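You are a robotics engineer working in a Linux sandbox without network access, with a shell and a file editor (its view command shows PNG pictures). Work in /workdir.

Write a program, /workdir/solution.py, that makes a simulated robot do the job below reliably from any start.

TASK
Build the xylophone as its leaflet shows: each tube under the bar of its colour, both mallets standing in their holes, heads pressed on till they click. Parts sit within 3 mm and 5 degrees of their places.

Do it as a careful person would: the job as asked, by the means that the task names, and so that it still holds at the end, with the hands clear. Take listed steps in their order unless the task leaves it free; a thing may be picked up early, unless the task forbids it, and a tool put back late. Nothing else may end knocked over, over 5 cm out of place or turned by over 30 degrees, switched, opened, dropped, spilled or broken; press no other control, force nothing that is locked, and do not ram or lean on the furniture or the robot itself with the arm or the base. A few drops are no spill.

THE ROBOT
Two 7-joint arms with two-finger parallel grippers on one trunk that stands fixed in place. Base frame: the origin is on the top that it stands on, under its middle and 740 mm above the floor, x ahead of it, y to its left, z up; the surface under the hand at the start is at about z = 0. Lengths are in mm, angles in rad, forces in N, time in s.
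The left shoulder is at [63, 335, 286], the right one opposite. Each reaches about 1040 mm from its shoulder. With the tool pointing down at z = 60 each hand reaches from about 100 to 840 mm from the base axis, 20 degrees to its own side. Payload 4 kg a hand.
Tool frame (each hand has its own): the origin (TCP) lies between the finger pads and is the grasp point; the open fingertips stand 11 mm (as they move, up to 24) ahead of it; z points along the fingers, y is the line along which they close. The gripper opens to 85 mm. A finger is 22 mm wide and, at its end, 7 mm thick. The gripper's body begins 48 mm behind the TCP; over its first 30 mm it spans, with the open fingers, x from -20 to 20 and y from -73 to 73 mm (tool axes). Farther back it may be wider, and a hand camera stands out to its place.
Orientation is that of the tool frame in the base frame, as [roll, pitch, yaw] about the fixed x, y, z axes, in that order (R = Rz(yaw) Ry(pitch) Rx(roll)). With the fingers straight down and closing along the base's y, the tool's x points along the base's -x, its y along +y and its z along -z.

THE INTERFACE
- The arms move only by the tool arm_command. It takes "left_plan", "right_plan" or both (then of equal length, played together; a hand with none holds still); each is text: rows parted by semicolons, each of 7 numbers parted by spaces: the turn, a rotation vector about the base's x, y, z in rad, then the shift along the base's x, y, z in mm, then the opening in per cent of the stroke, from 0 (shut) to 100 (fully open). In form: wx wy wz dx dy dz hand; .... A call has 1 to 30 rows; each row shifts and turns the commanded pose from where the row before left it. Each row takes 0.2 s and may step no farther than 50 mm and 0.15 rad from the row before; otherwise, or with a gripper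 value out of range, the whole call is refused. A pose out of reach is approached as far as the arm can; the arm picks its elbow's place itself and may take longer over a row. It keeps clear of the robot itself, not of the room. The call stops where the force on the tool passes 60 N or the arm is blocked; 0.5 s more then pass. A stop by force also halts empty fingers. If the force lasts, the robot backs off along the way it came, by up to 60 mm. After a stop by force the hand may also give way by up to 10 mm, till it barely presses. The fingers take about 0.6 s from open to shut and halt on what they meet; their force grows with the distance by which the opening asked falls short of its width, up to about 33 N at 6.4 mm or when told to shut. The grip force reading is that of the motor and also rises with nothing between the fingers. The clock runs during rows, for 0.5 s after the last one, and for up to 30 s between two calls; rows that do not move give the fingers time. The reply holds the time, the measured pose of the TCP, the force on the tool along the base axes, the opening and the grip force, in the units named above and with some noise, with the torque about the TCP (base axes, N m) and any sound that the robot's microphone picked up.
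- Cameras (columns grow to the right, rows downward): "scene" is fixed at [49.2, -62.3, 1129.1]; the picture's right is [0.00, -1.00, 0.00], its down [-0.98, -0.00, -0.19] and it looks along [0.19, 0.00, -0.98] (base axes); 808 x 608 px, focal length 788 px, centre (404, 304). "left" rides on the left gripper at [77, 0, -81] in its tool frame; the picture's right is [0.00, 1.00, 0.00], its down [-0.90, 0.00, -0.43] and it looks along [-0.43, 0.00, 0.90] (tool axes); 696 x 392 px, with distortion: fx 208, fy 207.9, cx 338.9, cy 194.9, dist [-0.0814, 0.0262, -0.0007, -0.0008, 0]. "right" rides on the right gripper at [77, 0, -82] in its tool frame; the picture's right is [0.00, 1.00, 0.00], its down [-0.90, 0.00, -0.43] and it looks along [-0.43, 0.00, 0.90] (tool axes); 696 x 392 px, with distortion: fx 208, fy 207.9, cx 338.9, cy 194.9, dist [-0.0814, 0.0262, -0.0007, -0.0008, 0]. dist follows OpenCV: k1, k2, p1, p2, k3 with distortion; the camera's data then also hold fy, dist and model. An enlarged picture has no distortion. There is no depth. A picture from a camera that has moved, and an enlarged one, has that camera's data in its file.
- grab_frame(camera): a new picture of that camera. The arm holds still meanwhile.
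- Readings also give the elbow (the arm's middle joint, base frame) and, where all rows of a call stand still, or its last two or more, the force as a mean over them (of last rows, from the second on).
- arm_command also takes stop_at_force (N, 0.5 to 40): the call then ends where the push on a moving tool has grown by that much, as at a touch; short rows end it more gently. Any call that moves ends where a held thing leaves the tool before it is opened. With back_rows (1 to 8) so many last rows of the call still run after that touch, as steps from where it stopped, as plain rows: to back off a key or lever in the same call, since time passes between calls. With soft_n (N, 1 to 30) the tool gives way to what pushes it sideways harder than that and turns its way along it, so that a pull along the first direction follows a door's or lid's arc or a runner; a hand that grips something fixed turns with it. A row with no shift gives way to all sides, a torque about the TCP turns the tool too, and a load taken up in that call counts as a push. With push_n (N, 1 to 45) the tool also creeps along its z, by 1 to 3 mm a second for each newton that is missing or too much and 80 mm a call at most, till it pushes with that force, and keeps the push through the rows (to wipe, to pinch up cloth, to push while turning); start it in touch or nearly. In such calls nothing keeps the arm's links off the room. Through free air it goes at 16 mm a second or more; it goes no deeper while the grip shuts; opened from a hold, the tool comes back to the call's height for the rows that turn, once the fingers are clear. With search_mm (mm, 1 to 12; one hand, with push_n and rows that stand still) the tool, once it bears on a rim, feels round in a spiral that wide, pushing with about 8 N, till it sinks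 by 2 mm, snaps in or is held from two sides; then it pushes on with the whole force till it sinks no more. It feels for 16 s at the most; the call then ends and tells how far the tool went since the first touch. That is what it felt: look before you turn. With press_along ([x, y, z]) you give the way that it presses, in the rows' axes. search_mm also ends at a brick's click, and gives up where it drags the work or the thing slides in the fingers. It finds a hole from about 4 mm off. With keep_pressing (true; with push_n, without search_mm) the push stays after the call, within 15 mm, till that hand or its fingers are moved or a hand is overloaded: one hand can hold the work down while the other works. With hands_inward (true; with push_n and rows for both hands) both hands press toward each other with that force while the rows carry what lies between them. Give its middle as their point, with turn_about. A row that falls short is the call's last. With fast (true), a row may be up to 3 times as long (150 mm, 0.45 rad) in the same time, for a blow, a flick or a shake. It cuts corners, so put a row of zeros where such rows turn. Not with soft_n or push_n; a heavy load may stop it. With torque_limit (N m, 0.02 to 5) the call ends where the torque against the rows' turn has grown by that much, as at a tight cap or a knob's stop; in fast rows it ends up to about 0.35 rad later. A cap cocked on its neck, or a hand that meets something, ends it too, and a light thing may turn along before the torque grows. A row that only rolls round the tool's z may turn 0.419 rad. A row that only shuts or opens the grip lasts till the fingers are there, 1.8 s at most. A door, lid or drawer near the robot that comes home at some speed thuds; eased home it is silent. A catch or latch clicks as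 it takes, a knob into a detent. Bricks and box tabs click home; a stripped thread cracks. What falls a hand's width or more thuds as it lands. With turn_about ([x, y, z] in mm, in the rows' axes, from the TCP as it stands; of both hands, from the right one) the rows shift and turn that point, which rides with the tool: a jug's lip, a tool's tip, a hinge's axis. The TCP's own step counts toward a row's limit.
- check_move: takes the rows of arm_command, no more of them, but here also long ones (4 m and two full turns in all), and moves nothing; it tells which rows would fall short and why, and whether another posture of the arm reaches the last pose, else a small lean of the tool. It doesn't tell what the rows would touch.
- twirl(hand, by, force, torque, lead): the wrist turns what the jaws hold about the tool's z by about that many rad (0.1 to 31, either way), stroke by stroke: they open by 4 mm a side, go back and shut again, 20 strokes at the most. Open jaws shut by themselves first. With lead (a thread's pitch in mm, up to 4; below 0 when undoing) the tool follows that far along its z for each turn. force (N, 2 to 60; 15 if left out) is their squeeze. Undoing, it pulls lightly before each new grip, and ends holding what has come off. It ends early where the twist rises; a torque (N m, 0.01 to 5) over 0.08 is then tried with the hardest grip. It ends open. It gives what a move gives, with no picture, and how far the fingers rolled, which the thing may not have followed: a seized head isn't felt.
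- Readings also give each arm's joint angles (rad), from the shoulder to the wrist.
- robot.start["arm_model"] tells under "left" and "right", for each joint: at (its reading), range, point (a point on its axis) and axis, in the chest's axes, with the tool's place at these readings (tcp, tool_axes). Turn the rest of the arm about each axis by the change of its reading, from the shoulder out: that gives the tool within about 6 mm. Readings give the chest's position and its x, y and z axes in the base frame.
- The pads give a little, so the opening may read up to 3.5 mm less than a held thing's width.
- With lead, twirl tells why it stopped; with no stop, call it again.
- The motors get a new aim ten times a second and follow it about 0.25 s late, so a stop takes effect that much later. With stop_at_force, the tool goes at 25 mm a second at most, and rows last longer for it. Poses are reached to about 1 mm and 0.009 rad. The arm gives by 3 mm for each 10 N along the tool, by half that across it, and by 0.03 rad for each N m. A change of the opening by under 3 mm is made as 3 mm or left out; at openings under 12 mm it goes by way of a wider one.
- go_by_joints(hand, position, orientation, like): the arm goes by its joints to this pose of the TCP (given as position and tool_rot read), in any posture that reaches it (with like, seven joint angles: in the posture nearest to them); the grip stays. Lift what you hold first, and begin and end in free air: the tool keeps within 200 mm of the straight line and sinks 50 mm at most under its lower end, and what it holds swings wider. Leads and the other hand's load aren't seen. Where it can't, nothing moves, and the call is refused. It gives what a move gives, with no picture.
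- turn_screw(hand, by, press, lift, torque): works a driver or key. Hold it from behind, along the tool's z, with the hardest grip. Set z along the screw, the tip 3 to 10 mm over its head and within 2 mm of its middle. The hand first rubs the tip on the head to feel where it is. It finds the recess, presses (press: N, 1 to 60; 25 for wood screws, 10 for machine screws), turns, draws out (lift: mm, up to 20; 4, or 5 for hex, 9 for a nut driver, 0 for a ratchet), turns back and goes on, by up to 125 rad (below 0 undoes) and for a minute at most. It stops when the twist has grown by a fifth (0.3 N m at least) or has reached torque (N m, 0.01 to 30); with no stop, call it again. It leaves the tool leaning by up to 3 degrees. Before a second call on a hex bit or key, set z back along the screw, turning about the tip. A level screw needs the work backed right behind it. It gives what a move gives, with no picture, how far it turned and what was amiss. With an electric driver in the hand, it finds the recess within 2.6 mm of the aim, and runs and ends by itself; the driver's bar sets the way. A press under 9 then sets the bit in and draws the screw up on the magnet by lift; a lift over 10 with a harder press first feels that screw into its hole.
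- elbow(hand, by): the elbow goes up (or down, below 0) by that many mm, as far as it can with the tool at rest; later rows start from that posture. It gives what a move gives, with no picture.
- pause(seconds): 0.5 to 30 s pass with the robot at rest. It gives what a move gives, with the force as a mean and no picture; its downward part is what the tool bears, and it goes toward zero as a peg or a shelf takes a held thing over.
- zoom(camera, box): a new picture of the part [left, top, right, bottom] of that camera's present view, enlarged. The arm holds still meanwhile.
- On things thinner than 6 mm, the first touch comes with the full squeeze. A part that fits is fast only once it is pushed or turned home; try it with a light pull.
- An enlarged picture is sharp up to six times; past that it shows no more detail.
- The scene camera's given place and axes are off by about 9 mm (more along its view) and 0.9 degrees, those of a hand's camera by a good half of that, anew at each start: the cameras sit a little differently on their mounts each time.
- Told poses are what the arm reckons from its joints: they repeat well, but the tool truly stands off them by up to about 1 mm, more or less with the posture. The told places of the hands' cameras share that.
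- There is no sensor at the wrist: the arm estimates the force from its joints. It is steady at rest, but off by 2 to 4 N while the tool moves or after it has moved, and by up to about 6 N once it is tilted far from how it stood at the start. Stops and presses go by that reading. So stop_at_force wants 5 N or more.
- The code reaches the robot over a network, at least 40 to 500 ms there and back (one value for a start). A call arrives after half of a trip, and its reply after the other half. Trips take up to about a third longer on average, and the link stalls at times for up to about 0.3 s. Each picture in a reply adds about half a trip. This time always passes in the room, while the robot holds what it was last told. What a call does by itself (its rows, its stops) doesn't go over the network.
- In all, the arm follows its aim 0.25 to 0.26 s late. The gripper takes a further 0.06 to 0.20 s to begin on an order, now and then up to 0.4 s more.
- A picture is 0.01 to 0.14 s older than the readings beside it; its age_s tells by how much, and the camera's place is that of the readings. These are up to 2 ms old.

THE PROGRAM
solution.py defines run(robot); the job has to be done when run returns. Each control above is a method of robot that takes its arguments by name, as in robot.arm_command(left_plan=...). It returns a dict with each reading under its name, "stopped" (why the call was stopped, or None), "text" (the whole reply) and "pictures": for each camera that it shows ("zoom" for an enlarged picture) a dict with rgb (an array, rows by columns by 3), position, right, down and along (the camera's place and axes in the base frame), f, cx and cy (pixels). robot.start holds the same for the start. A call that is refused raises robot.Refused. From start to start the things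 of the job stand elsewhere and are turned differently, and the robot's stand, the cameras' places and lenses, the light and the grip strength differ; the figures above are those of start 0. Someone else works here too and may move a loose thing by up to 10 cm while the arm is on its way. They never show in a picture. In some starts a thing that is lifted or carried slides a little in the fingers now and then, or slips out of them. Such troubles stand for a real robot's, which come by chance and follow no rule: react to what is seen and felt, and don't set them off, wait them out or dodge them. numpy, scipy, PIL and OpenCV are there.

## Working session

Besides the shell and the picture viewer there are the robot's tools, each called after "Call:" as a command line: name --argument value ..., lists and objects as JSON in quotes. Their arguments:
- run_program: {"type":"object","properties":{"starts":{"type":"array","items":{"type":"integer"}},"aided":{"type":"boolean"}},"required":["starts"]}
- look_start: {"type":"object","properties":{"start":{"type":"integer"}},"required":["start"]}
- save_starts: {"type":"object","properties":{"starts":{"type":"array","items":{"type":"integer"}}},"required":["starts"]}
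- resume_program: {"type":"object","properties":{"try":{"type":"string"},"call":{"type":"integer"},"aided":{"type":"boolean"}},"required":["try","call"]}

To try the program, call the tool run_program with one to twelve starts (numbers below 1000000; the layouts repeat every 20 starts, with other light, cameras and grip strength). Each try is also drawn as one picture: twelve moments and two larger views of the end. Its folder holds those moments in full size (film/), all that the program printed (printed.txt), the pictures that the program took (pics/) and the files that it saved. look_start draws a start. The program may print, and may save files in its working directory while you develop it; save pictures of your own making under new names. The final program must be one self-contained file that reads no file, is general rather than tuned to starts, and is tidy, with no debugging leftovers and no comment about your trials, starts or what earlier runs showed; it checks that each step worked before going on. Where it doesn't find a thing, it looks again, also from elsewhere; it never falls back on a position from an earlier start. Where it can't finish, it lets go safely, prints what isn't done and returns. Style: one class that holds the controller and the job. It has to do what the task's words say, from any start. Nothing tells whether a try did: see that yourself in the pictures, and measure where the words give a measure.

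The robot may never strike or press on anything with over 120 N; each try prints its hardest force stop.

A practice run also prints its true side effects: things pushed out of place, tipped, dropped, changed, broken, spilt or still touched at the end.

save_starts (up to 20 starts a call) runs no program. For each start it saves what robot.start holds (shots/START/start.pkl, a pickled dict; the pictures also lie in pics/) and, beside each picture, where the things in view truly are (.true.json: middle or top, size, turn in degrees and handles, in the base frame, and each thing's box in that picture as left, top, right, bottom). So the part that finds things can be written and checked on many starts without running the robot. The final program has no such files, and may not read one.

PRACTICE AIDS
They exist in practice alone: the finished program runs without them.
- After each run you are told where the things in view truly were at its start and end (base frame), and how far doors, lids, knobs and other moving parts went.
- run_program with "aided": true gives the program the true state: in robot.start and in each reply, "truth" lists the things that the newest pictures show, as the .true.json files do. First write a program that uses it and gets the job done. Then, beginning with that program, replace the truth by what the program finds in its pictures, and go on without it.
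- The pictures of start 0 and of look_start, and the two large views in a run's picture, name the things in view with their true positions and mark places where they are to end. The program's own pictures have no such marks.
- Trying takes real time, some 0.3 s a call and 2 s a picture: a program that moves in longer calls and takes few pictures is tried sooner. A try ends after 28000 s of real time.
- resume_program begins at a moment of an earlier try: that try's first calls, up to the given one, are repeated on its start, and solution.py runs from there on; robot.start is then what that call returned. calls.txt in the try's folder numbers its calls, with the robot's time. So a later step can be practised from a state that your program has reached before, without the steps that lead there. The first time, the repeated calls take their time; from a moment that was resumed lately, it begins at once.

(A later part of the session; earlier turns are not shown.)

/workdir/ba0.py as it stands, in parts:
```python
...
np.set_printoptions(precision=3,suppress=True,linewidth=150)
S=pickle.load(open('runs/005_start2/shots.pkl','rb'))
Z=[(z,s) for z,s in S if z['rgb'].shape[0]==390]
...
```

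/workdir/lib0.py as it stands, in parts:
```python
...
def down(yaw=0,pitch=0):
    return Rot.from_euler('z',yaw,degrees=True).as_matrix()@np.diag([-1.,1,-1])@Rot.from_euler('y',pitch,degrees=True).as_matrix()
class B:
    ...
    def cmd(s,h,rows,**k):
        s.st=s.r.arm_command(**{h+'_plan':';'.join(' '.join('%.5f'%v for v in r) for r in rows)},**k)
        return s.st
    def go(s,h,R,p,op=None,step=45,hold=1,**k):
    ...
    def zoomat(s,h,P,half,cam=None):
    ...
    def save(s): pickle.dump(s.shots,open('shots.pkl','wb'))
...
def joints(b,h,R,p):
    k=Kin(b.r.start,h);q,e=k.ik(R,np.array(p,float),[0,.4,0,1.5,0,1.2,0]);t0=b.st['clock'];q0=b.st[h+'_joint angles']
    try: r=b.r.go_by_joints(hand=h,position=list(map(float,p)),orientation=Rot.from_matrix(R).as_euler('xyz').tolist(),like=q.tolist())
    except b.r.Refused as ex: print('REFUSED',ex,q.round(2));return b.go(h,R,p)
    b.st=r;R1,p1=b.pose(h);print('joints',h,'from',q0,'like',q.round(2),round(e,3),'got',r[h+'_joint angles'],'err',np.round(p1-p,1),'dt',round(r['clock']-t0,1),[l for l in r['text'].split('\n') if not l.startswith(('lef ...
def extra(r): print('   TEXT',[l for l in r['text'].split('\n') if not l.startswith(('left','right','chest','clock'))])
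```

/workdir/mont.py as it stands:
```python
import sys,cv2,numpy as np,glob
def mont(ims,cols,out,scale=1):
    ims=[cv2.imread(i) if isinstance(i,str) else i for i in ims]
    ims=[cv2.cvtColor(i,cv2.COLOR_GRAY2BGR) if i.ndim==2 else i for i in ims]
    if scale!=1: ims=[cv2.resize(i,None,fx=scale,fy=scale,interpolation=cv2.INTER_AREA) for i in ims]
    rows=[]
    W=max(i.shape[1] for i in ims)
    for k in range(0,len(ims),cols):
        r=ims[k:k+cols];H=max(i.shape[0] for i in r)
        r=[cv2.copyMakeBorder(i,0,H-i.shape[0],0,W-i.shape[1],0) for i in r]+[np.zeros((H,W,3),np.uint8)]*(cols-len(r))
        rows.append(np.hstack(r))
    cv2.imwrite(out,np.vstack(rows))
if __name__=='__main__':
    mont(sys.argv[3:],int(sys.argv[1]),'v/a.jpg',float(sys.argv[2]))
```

View /workdir/v/a.jpg

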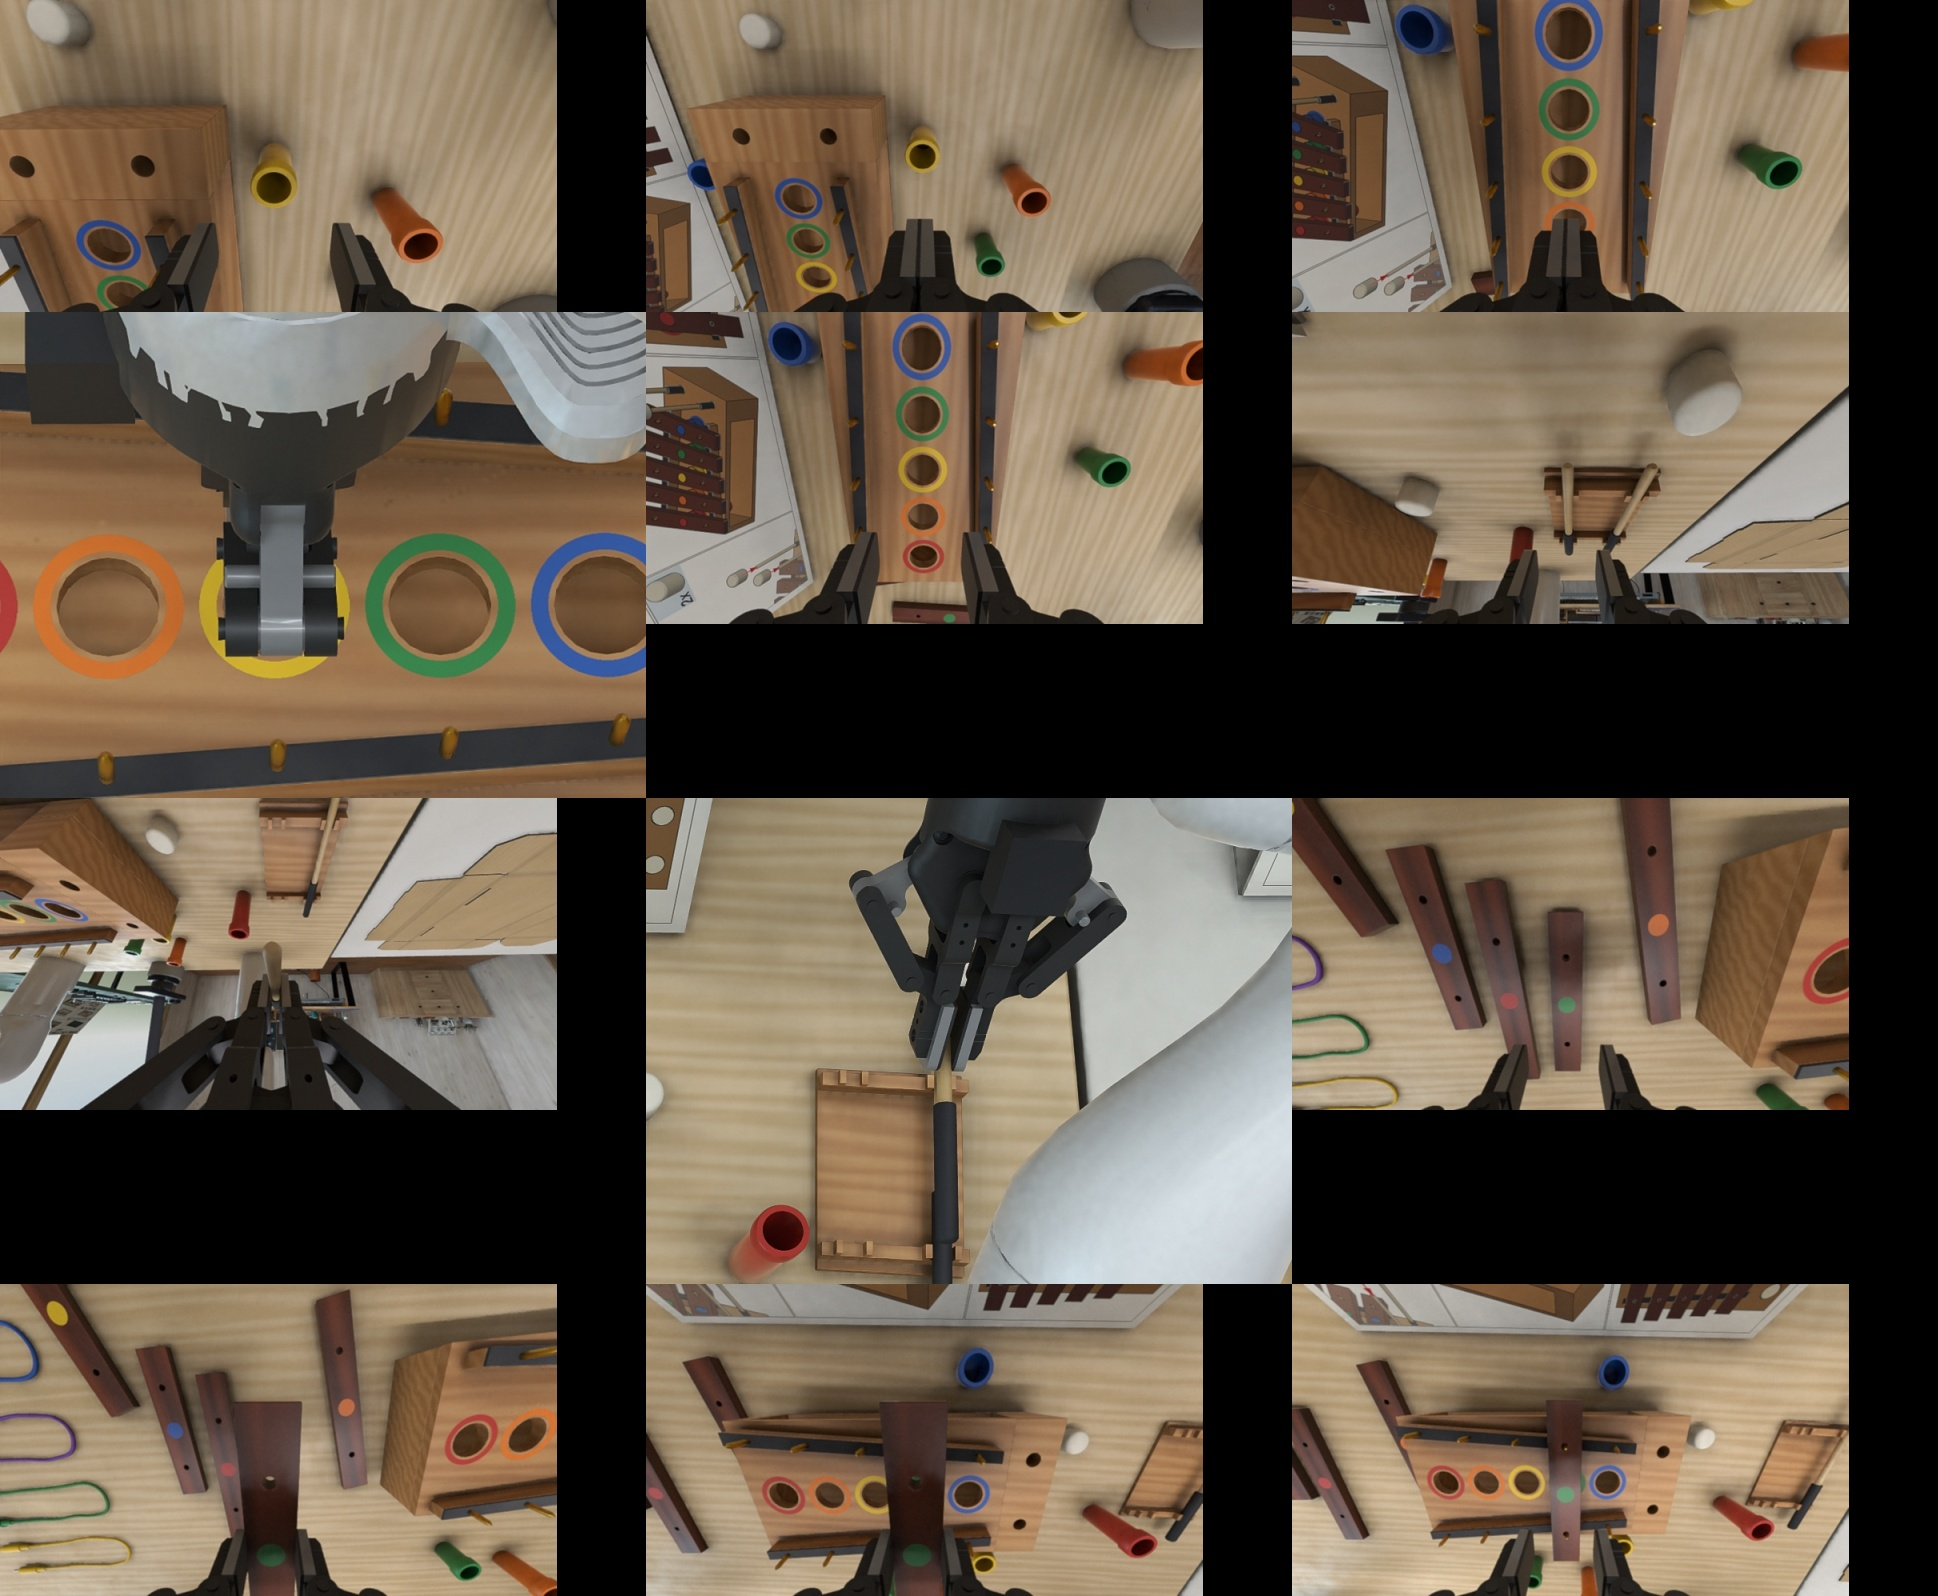

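```bash
cd /workdir; cat > e3.py <<'E'
def run(robot):
    b=B(robot); h='right'; 
    joints(b,'left',down(180),[350,400,350])
    def hand(op):
        b.op[h]=op; r=b.cmd(h,[[0]*6+[op]]); print('hand',op,r[h+'_finger_gap'],r[h+'_grip_force'],r[h+'_wrist_force'],r['clock']);extra(r)
    def touch(d,f=8,n=3,**k):
        r=b.cmd(h,[[0,0,0,0,0,-d/n,b.op[h]]]*n,stop_at_force=f,**k);print('touch',r[h+'_position'],r[h+'_wrist_force'],r['stopped'],r['clock']);extra(r)
    def pic(box=[208,60,468,250]):
        z=robot.zoom(camera=h,box=box)['pictures']['zoom'];b.shots.append((z,{k:v for k,v in b.st.items() if k!='pictures'}))
    R=down(90+45);joints(b,h,R,[182,-164,300]);b.go(h,R,[182,-164,140],op=60)
    R=down(135,12);p=np.array([182,-164,59])-R[:,2]*18;b.go(h,R,p+[0,0,60]);pic()
    b.go(h,R,p);hand(0);b.go(h,R,p+[0,0,130]);pic()
    R=down(100,12);p=np.array([378,-46,76+59])-R[:,2]*18
    b.go(h,R,p+[0,0,60]);b.go(h,R,p+[0,0,15]);b.go(h,R,p+[0,0,15]);pic();touch(75);hand(42);b.go(h,R,p+[0,0,60]);pic()
    c=np.array([371,-416,19.]);ax=np.array([np.cos(np.radians(-3)),np.sin(np.radians(-3)),0]);g=c+ax*25
    R=down(-3,-45) if down(-3,-45)[0,2]<0 else down(-3,45)
    b.go(h,down(100),[378,-300,330]);joints(b,h,R,g+[0,0,230]);p=g-R[:,2]*18;b.go(h,R,p+[0,0,70],op=35);pic([168,0,508,250])
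    b.go(h,R,p);hand(0);b.go(h,R,p+[0,0,200]);pic([168,0,508,250])
    T=Rot.from_euler('z',100,degrees=True).as_matrix()@Rot.from_euler('y',-90,degrees=True).as_matrix()@Rot.from_euler('z',3,degrees=True).as_matrix()
    R=T@R;p=np.array([346,-224,76+110])-R[:,2]*18
    joints(b,h,R,p+[0,0,80]);b.go(h,R,p+[0,0,15]);b.go(h,R,p+[0,0,15]);pic([168,0,508,250]);touch(80);pic([168,0,508,250]);hand(30);b.go(h,R,p+[0,0,90]);pic([168,0,508,250])
    R=down(90);joints(b,h,R,[412,-330,330]);b.go(h,R,[412,-296,100],op=55);R=down(90,0)
    R=down(170);b.go(h,R,[412,-296,100]);pic();b.go(h,R,[412,-296,27]);hand(0);b.go(h,R,[412,-296,280]);pic()
    R=down(90);b.go(h,R,[346,-224,262]);b.go(h,R,[346,-224,262]);pic();touch(60,6);pic()
    r=b.cmd(h,[[0]*7]*5,push_n=25,search_mm=4);print(r['text'])
    hand(50);pic();b.go(h,R,[346,-224,290]);pic()
    b.go(h,R,[346,-400,330]);b.zoomat(h,[346,-224,150],100,'scene')
    b.save()
E
cat lib0.py e3.py > solution.py
```

```text
(no output)
```

Call:
run_program --starts '[0]'

```text
start 0: the program ran to its end; ended at 110 s after 54 calls; force stops 1, the hardest at 60 N; side effects: none; picture: runs/007_start0/film.png
truly, at the start (base frame, mm): red resonator tube middle [317.0, -357.0, 37.0], turned -146.0 degrees; red-dot bar middle [351.0, 202.0, 6.0], turned -90.0 degrees; orange resonator tube middle [182.0, -164.0, 33.0], turned 13.0 degrees; orange-dot bar middle [404.0, 72.0, 6.0], turned -80.0 degrees; yellow resonator tube middle [277.0, -203.0, 29.0], turned 1.0 degrees; yellow-dot bar middle [501.0, 320.0, 6.0], turned -74.0 degrees; green resonator tube middle [205.0, -76.0, 24.0], turned -167.0 degrees; green-dot bar middle [342.0, 150.0, 6.0], turned -95.0 degrees; blue resonator tube middle [480.0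, -178.0, 21.0], turned 116.0 degrees; blue-dot bar middle [398.0, 249.0, 6.0], turned -89.0 degrees; mallet stick middle [371.0, -416.0, 19.0], turned -93.0 degrees; mallet stick middle [368.0, -464.0, 19.0], turned -94.0 degrees; mallet head middle [412.0, -296.0, 12.0], turned -75.0 degrees; mallet head middle [488.0, -481.0, 12.0], turned -35.0 degrees; xylophone frame middle [378.0, -110.0, 57.0], turned -90.0 degrees; xylophone leaflet middle [615.0, -120.0, 133.0], turned -91.0 degrees
truly, at the end (base frame, mm): red resonator tube middle [317.0, -357.0, 37.0], turned -146.0 degrees; red-dot bar middle [351.0, 202.0, 6.0], turned -90.0 degrees; orange resonator tube middle [378.0, -47.0, 55.0], turned -33.0 degrees; orange-dot bar middle [404.0, 72.0, 6.0], turned -80.0 degrees; yellow resonator tube middle [277.0, -203.0, 29.0], turned 1.0 degrees; yellow-dot bar middle [501.0, 320.0, 6.0], turned -74.0 degrees; green resonator tube middle [205.0, -76.0, 24.0], turned -167.0 degrees; green-dot bar middle [342.0, 150.0, 6.0], turned -95.0 degrees; blue resonator tube middle [480.0, -178.0, 21.0], turned 116.0 degrees; blue-dot bar middle [398.0, 249.0, 6.0], turned -89.0 degrees; mallet stick middle [349.0, -347.0, 7.0], turned 2.0 degrees; mallet stick middle [368.0, -464.0, 19.0], turned -94.0 degrees; mallet head middle [412.0, -296.0, 12.0], turned -75.0 degrees; mallet head middle [488.0, -481.0, 12.0], turned -35.0 degrees; stick rest middle [369.0, -440.0, 10.0], turned -93.0 degrees; green patch lead middle [323.0, 429.0, 3.0]
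truly, parts that move: brown pizza-style box inner wall turns from 90 (shut) to 0 (open) degrees: -0 at the start, -0 to -0 on the way, -0 at the end
 err [ 0.3 -0.2  0.1] [ 0.001  0.003 -0.001] F [-0.7, -0.7, 0.4] gap 46.7 0.1 None 77.9 [-0.213, 0.471, -0.403, 2.093, 0.302, 0.635, -0.572]
go right [ 412 -296   27] err [ 1.  -0.4 25.1] [ 0.008  0.011 -0.002] F [0.8, 0.3, 0.3] gap 47.1 0.3 stopped in row 3 (right hand): the force on the tool passed its limit at 60 N (the readings are from after the stop); the commanded pose is now the measured one 79.5 [-0.157, 0.583, -0.328, 2.129, 0.367, 0.494, -0.625]
hand 0 0.0 27.2 [-0.2, 0.1, -1.3] 81.3
   TEXT ['stops so far: 1, the hardest at 60 N']
go right [ 412 -296  280] err [-0.6 -0.7  0.1] [ 0.003 -0.006 -0.003] F [-0.4, 1.4, -1.4] gap 0.0 26.8 None 83.4 [-0.319, 0.168, -0.478, 1.787, 0.08, 1.201, -0.36]
go right [ 346 -224  262] err [ 0.7  0.5 -0.1] [-0.002  0.002 -0.   ] F [1.1, -0.5, 0.5] gap 0.0 26.2 None 86.6 [-0.047, 0.07, -0.424, 1.948, 0.033, 1.131, -1.962]
go right [ 346 -224  262] err [-0.5 -0.2 -0.4] [0.007 0.002 0.002] F [0.7, -0.1, 0.0] gap 0.0 26.3 None 87.7 [-0.054, 0.066, -0.421, 1.955, 0.021, 1.127, -1.943]
touch [345.8, -223.6, 201.8] [0.1, 1.0, 0.6] None 91.1
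   TEXT ['stops so far: 1, the hardest at 60 N']
clock: 104.1
left_position: [350.0, 400.3, 350.0]
left_tool_rot: [-3.141, 0.0, 0.002]
left_wrist_force: [0.9, 0.2, -3.7]
left_mean force: [0.92, 0.09, -3.73]
left_moment: [0.07, 0.15, 0.03]
left_finger_gap: 85.1
left_grip_force: 0.1
left_joint angles: [-0.099, -0.033, 0.138, 1.754, 0.005, 1.422, 0.234]
left_elbow: [45.9, 333.8, 706.0]
right_position: [345.8, -223.3, 122.3]
right_tool_rot: [3.14, 0.007, -1.569]
right_wrist_force: [0.6, 1.2, -0.7]
right_mean force: [0.45, 0.97, -0.77]
right_moment: [-0.02, 0.16, 0.23]
right_finger_gap: 0.0
right_grip_force: 26.9
right_joint angles: [0.056, 0.323, -0.358, 2.218, 0.178, 0.627, -2.11]
right_elbow: [192.0, -328.0, 685.0]
right joints allow a turn about the tool's z of: [2.618, -6.283]
chest position: [-0.1, -0.1, 285.7]
chest axes: [[1.0, 0.0, 0.0], [0.0, 1.0, 0.0], [0.0, 0.0, 1.0]]
stops so far: 1, the hardest at 60 N
hand 50 42.9 0.0 [0.7, 1.4, -0.7] 105.6
   TEXT ['stops so far: 1, the hardest at 60 N']
go right [ 346 -224  290] err [-0.6 -0.2  0.9] [-0.002  0.004 -0.   ] F [-1.1, -0.2, -0.8] gap 42.9 0.1 None 107.6 [-0.014, 0.037, -0.375, 1.881, 0.014, 1.23, -1.936]
go right [ 346 -400  330] err [ 0.8 -0.5 -0.8] [-0.002 -0.004 -0.   ] F [-1.4, 1.1, -1.1] gap 42.9 0.0 None 109.9 [-0.302, -0.03, -0.056, 1.817, 0.0, 1.351, -1.323]
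zoom [452, 165, 607, 281] 4109.3 -250.2 726.2 (608, 808, 3)
```

```bash
cd /workdir; d=$(ls -d runs/* | tail -1); grep -v TEXT.\\[\\] $d/printed.txt | cut -c1-260 | head -32; python3 -c "
from mont import *
f=sorted(glob.glob('$d/pics/*zoom.png'));print(len(f))
mont(f[:15],3,'v/a.jpg',.85)"
```

```text
joints left from [0.525, 0.452, -0.194, 1.07, 0.082, 1.627, 2.443] like [-0.24 -0.03  0.    1.75 -0.    1.42  0.24] 0.0 got [-0.101, -0.035, 0.138, 1.754, 0.005, 1.421, 0.234] err [-0.2  0.5  0. ] dt 7.2 []
joints right from [2.11, -0.473, 1.323, 1.637, 0.461, 1.623, 2.351] like [ 0.93 -0.23 -0.    2.08 -0.    1.29 -1.72] 0.0 got [0.885, -0.23, -0.035, 2.077, -0.007, 1.295, -1.705] err [0.2 0.  0.2] dt 12.6 []
go right [ 182 -164  140] err [-0.3 -0.8 -0.1] [-0.002 -0.001  0.005] F [-0.1, 0.7, -0.8] gap 51.3 0.0 None 21.5 [0.857, 0.058, -0.077, 2.468, 0.009, 0.616, -1.723]
go right [ 179.4 -161.4  136.6] err [-0.2  1.  -0.2] [0.006 0.001 0.002] F [-0.5, 0.5, -0.2] gap 51.3 0.1 None 23.0 [1.223, 0.131, -0.007, 2.435, 0.298, 0.684, -2.257]
go right [ 179.4 -161.4   76.6] err [-0.7 -0.5  0.1] [-0.002  0.003  0.001] F [0.8, 0.8, -0.4] gap 51.3 0.0 None 24.6 [1.278, 0.342, 0.058, 2.524, 0.442, 0.405, -2.426]
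hand 0 29.6 32.9 [0.6, 0.9, 0.1] 25.9
go right [ 179.4 -161.4  206.6] err [ 0.8 -0.3  0.3] [-0.004 -0.004 -0.003] F [-1.4, 0.3, -1.1] gap 29.6 32.8 None 27.4 [1.196, -0.04, -0.038, 2.29, 0.229, 1.0, -2.154]
go right [377.4 -42.3 212.6] err [ 0.5  0.9 -0.5] [-0.001 -0.002  0.002] F [0.1, 0.4, -1.2] gap 29.6 32.7 None 29.8 [1.019, 0.468, 0.248, 1.599, 0.066, 1.21, -2.211]
go right [377.4 -42.3 167.6] err [-0.6 -0.8  0.7] [0.003 0.    0.003] F [0.4, 1.2, 1.1] gap 29.3 32.4 None 30.9 [1.012, 0.517, 0.243, 1.677, 0.056, 1.08, -2.215]
go right [377.4 -42.3 167.6] err [ 0.   0.2 -0.5] [0.003 0.    0.003] F [0.6, 0.5, 1.2] gap 29.3 32.7 None 32.0 [1.012, 0.52, 0.243, 1.674, 0.054, 1.079, -2.215]
touch [377.4, -42.9, 101.4] [-0.7, 0.1, 0.9] stopped in row 3 (right hand): the force on the tool changed by as much as was asked; the commanded pose now lies on the row's line, as far along as the tool got 36.1
   TEXT ["stopped in row 3 (right hand): the force on the tool changed by as much as was asked; the commanded pose now lies on the row's line, as far along as the tool got"]
hand 42 36.1 0.1 [0.1, 0.2, -0.6] 37.8
go right [377.4 -42.3 212.6] err [0.3 0.2 0.1] [-0.006 -0.    -0.006] F [-0.4, 2.0, -0.8] gap 36.1 0.0 None 39.2 [1.028, 0.469, 0.262, 1.595, 0.059, 1.216, -2.211]
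go right [ 378 -300  330] err [-0.7  0.3  0.2] [0.003 0.002 0.003] F [-1.4, 2.1, -0.7] gap 36.1 0.1 None 42.1 [0.545, 0.017, 0.471, 1.768, -0.012, 1.36, -1.464]
joints right from [0.545, 0.017, 0.471, 1.768, -0.012, 1.36, -1.464] like [-0.18  0.72 -0.    1.29  0.09  1.91 -3.02] 0.0 got [-0.145, 0.724, 0.065, 1.285, 0.07, 1.913, -2.985] err [ 0.1  0.1 -0.4] dt 5.3 []
go right [ 408.7 -418.   101.7] err [-0.2  0.2  0.7] [-0.001 -0.    -0.   ] F [-0.4, -0.7, 0.4] gap 30.0 0.1 None 49.1 [0.003, 0.962, 0.337, 1.365, -0.096, 1.621, -2.854]
go right [ 408.7 -418.    31.7] err [-0.4 -0.  -0.5] [-0.001 -0.001 -0.   ] F [-1.0, -1.6, 0.9] gap 30.0 0.1 None 50.7 [0.002, 1.087, 0.333, 1.367, -0.133, 1.501, -2.852]
hand 0 6.8 32.9 [-0.8, -1.4, 0.9] 52.0
go right [ 408.7 -418.   231.7] err [ 0.1 -0.2  0.4] [-0.001 -0.001 -0.002] F [-0.5, -1.4, -0.6] gap 6.8 32.5 None 53.9 [0.021, 0.785, 0.384, 1.262, -0.051, 1.895, -2.827]
joints right from [0.021, 0.785, 0.384, 1.262, -0.051, 1.895, -2.827] like [-0.36  0.25  0.    2.   -0.66  1.41 -0.75] 0.0 got [-0.335, 0.246, 0.031, 1.998, -0.667, 1.419, -0.74] err [-0.4  0.1  0.2] dt 8.3 []
go right [ 348.2 -236.5  213.7] err [-0.  -0.4 -0. ] [-0.002 -0.001 -0.004] F [-1.3, 0.6, -0.9] gap 6.8 32.2 None 63.5 [-0.339, 0.368, 0.031, 2.1, -0.705, 1.244, -0.595]
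go right [ 348.2 -236.5  213.7] err [ 0.2  0.4 -0. ] [-0.    -0.    -0.003] F [-1.4, 0.2, -0.9] gap 6.8 32.4 None 64.7 [-0.337, 0.367, 0.03, 2.101, -0.707, 1.243, -0.597]
touch [348.8, -235.9, 198.8] [-0.5, 1.5, 0.9] stopped in row 1 (right hand): the force on the tool changed by as much as was asked; the commanded pose now lies on the row's line, as far along as the tool got 66.6
   TEXT ["stopped in row 1 (right hand): the force on the tool changed by as much as was asked; the commanded pose now lies on the row's line, as far along as the tool got"]
hand 30 25.8 0.1 [-0.7, 1.3, 1.2] 68.0
go right [ 348.2 -236.5  288.7] err [-0.1  0.  -0.5] [-0.002 -0.001  0.003] F [-1.3, 1.3, -1.6] gap 25.8 0.0 None 69.3 [-0.326, 0.23, 0.038, 1.983, -0.663, 1.442, -0.761]
joints right from [-0.326, 0.23, 0.038, 1.983, -0.663, 1.442, -0.761] like [-0.    0.11  0.    1.67  0.    1.36 -1.57] 0.0 got [0.0, 0.106, 0.005, 1.672, -0.003, 1.363, -1.56] err [0.4 0.7 0.4] dt 3.6 []
go right [ 412 -296  100] err [-1.  -1.1 -0.5] [-0.007 -0.002 -0.003] F [-0.8, -0.2, -1.1] gap 46.7 0.0 None 75.0 [0.094, 0.428, -0.002, 2.114, 0.012, 0.599, -1.681]
go right [ 412 -296  100] err [ 0.3 -0.2  0.1] [ 0.001  0.003 -0.001] F [-0.7, -0.7, 0.4] gap 46.7 0.1 None 77.9 [-0.213, 0.471, -0.403, 2.093, 0.302, 0.635, -0.572]
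go right [ 412 -296   27] err [ 1.  -0.4 25.1] [ 0.008  0.011 -0.002] F [0.8, 0.3, 0.3] gap 47.1 0.3 stopped in row 3 (right hand): the force on the tool passed its limit at 60 N (the readings are from after the stop); the commanded pose is now the measured on
hand 0 0.0 27.2 [-0.2, 0.1, -1.3] 81.3
16
```

View /workdir/v/a.jpg

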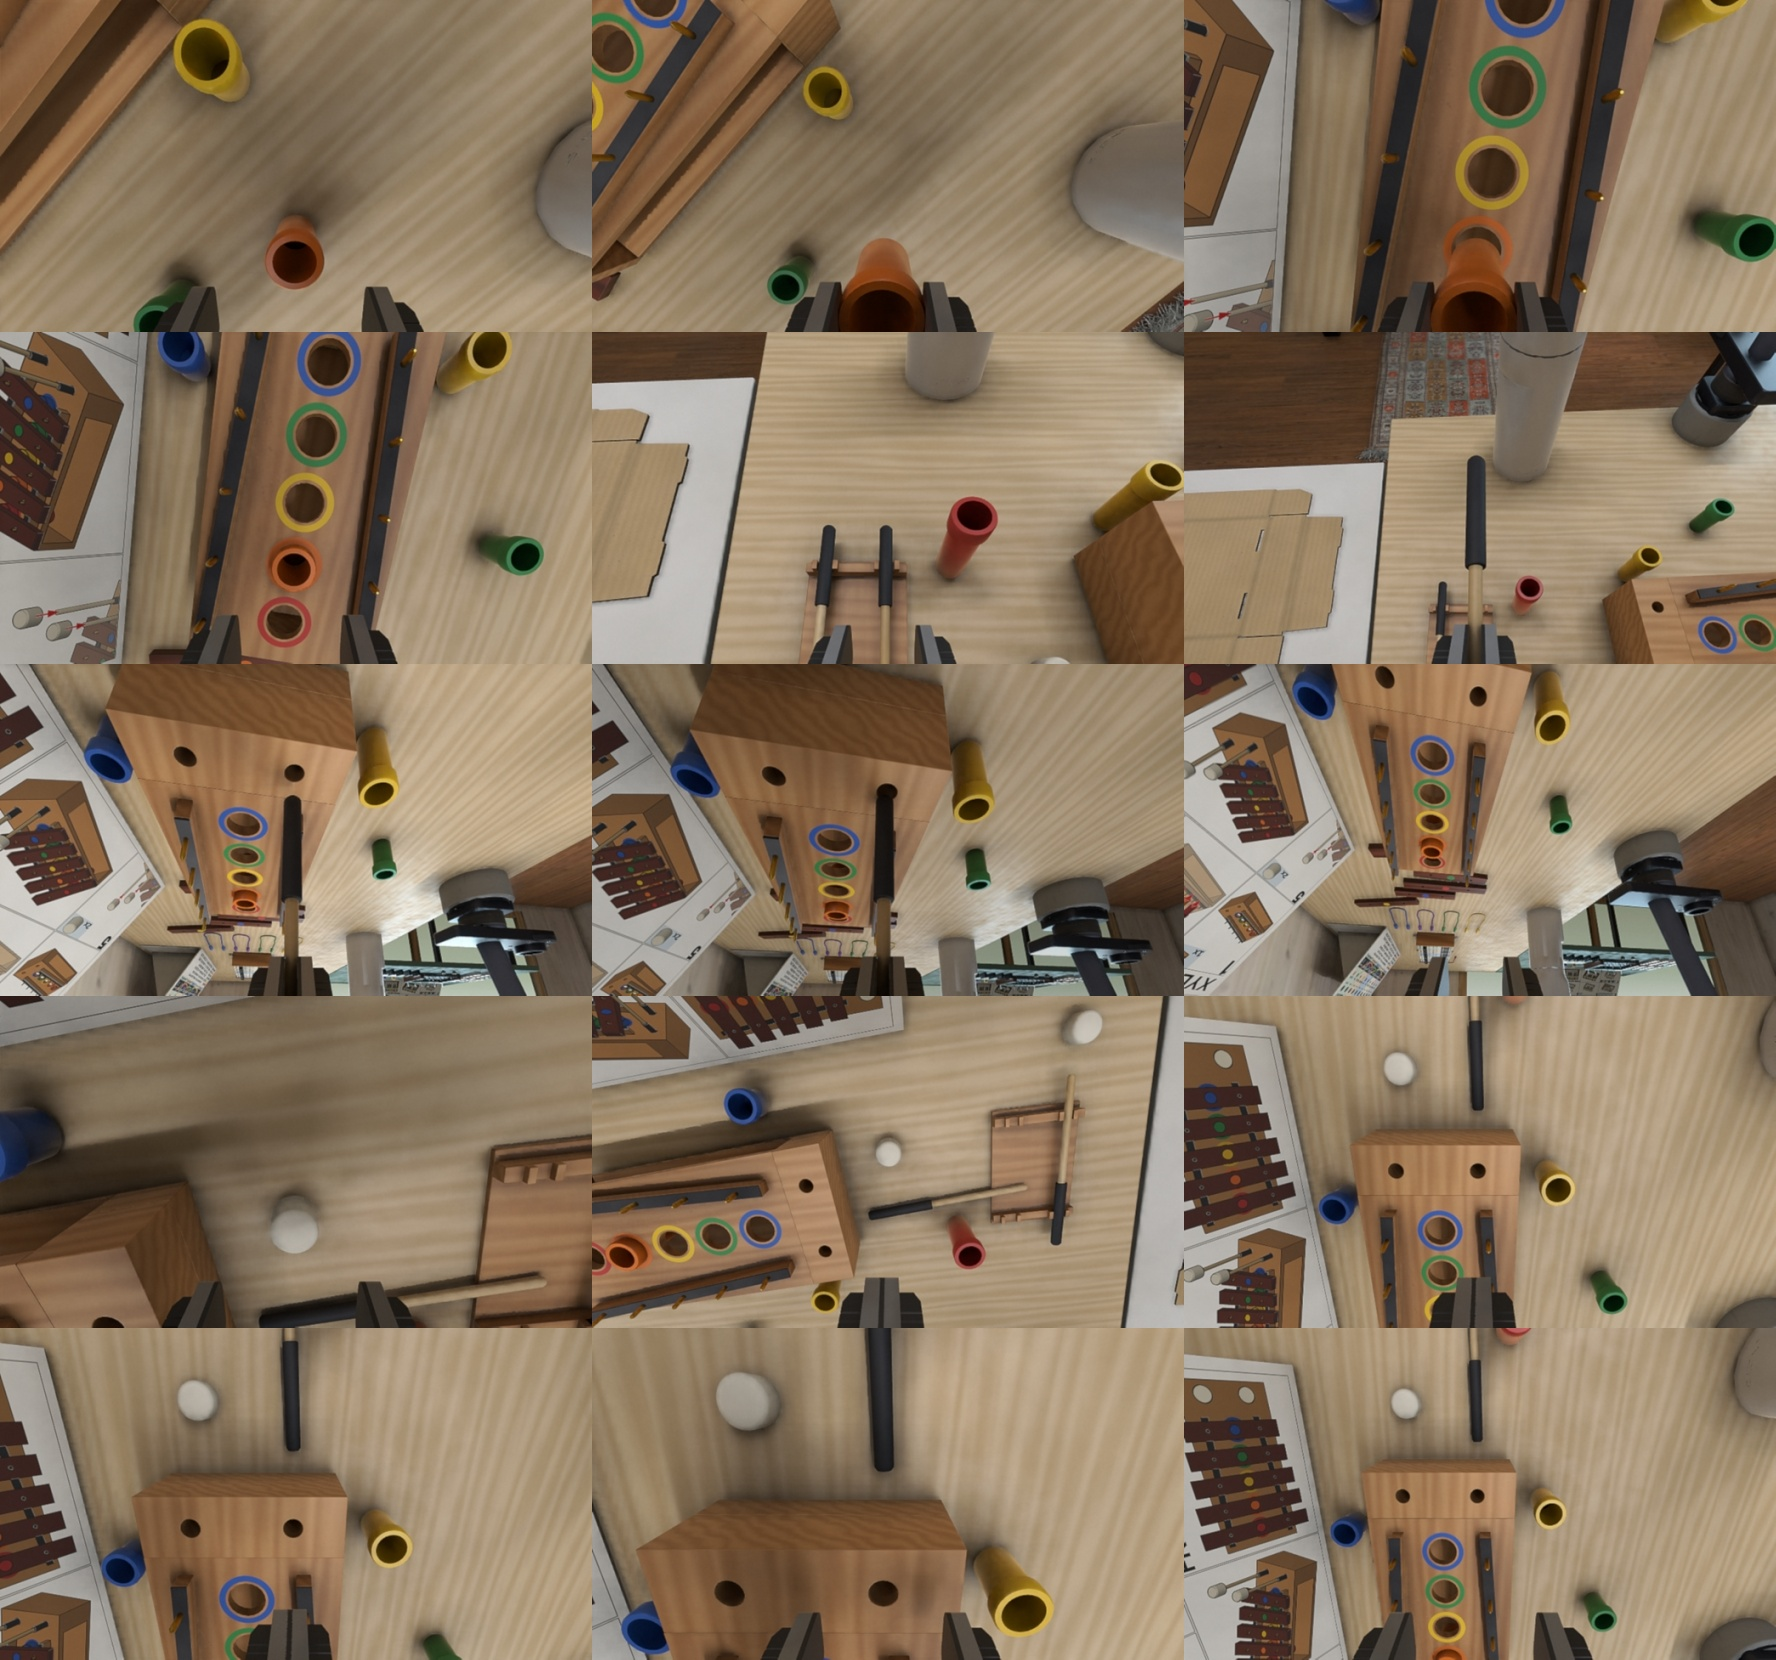

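```bash
cd /workdir; cat > rect.py <<'E'
import pickle,numpy as np,cv2
from scipy.spatial.transform import Rotation as Rot
from mont import mont
def rect(z,O,a,b,ra,rb,s,grid=10,shift=(0,0)):
    A,Bb=np.meshgrid(np.arange(ra[0],ra[1],1/s),np.arange(rb[0],rb[1],1/s))
    P=O+A[...,None]*a+Bb[...,None]*b
    R=np.array([z['right'],z['down'],z['along']]).T;q=(P-z['position'])@R
    uv=(z['f']*q[...,:2]/q[...,2:]+[z['cx']-.5+shift[0],z['cy']-.5+shift[1]]).astype(np.float32)
    im=cv2.remap(z['rgb'][...,::-1],uv[...,0],uv[...,1],cv2.INTER_CUBIC)
    im=(255*(im/255.)**.6).astype(np.uint8);o=im.copy()
    for v in range(ra[0],ra[1],grid): x=int((v-ra[0])*s);cv2.line(o,(x,0),(x,9999),(0,0,255) if v%50==0 else (0,255,0));cv2.putText(im,str(v),(x,10),0,.3,(255,0,0)) if v%20==0 else 0
    for v in range(rb[0],rb[1],grid): x=int((v-rb[0])*s);cv2.line(o,(0,x),(9999,x),(0,0,255) if v%50==0 else (0,255,0));cv2.putText(im,str(v),(0,x),0,.3,(255,0,0)) if v%20==0 else 0
    return cv2.addWeighted(im,.7,o,.3,0)
if __name__=='__main__':
    S=[x for x in pickle.load(open('runs/005_start2/shots.pkl','rb')) if x[0]['rgb'].shape[0]==608]
    ims=[]
    for k,ax in ((0,0),(1,1)):
        z,s=S[k];R=Rot.from_euler('xyz',s['right_tool_rot']).as_matrix();p=np.array(s['right_position'])
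        ims.append(rect(z,p,R[:,ax],R[:,2],(-90,130) if ax==0 else (-90,90),(-200,50),4))
    mont(ims,2,'v/a.jpg')
E
python3 rect.py
```

```text
(no output)
```

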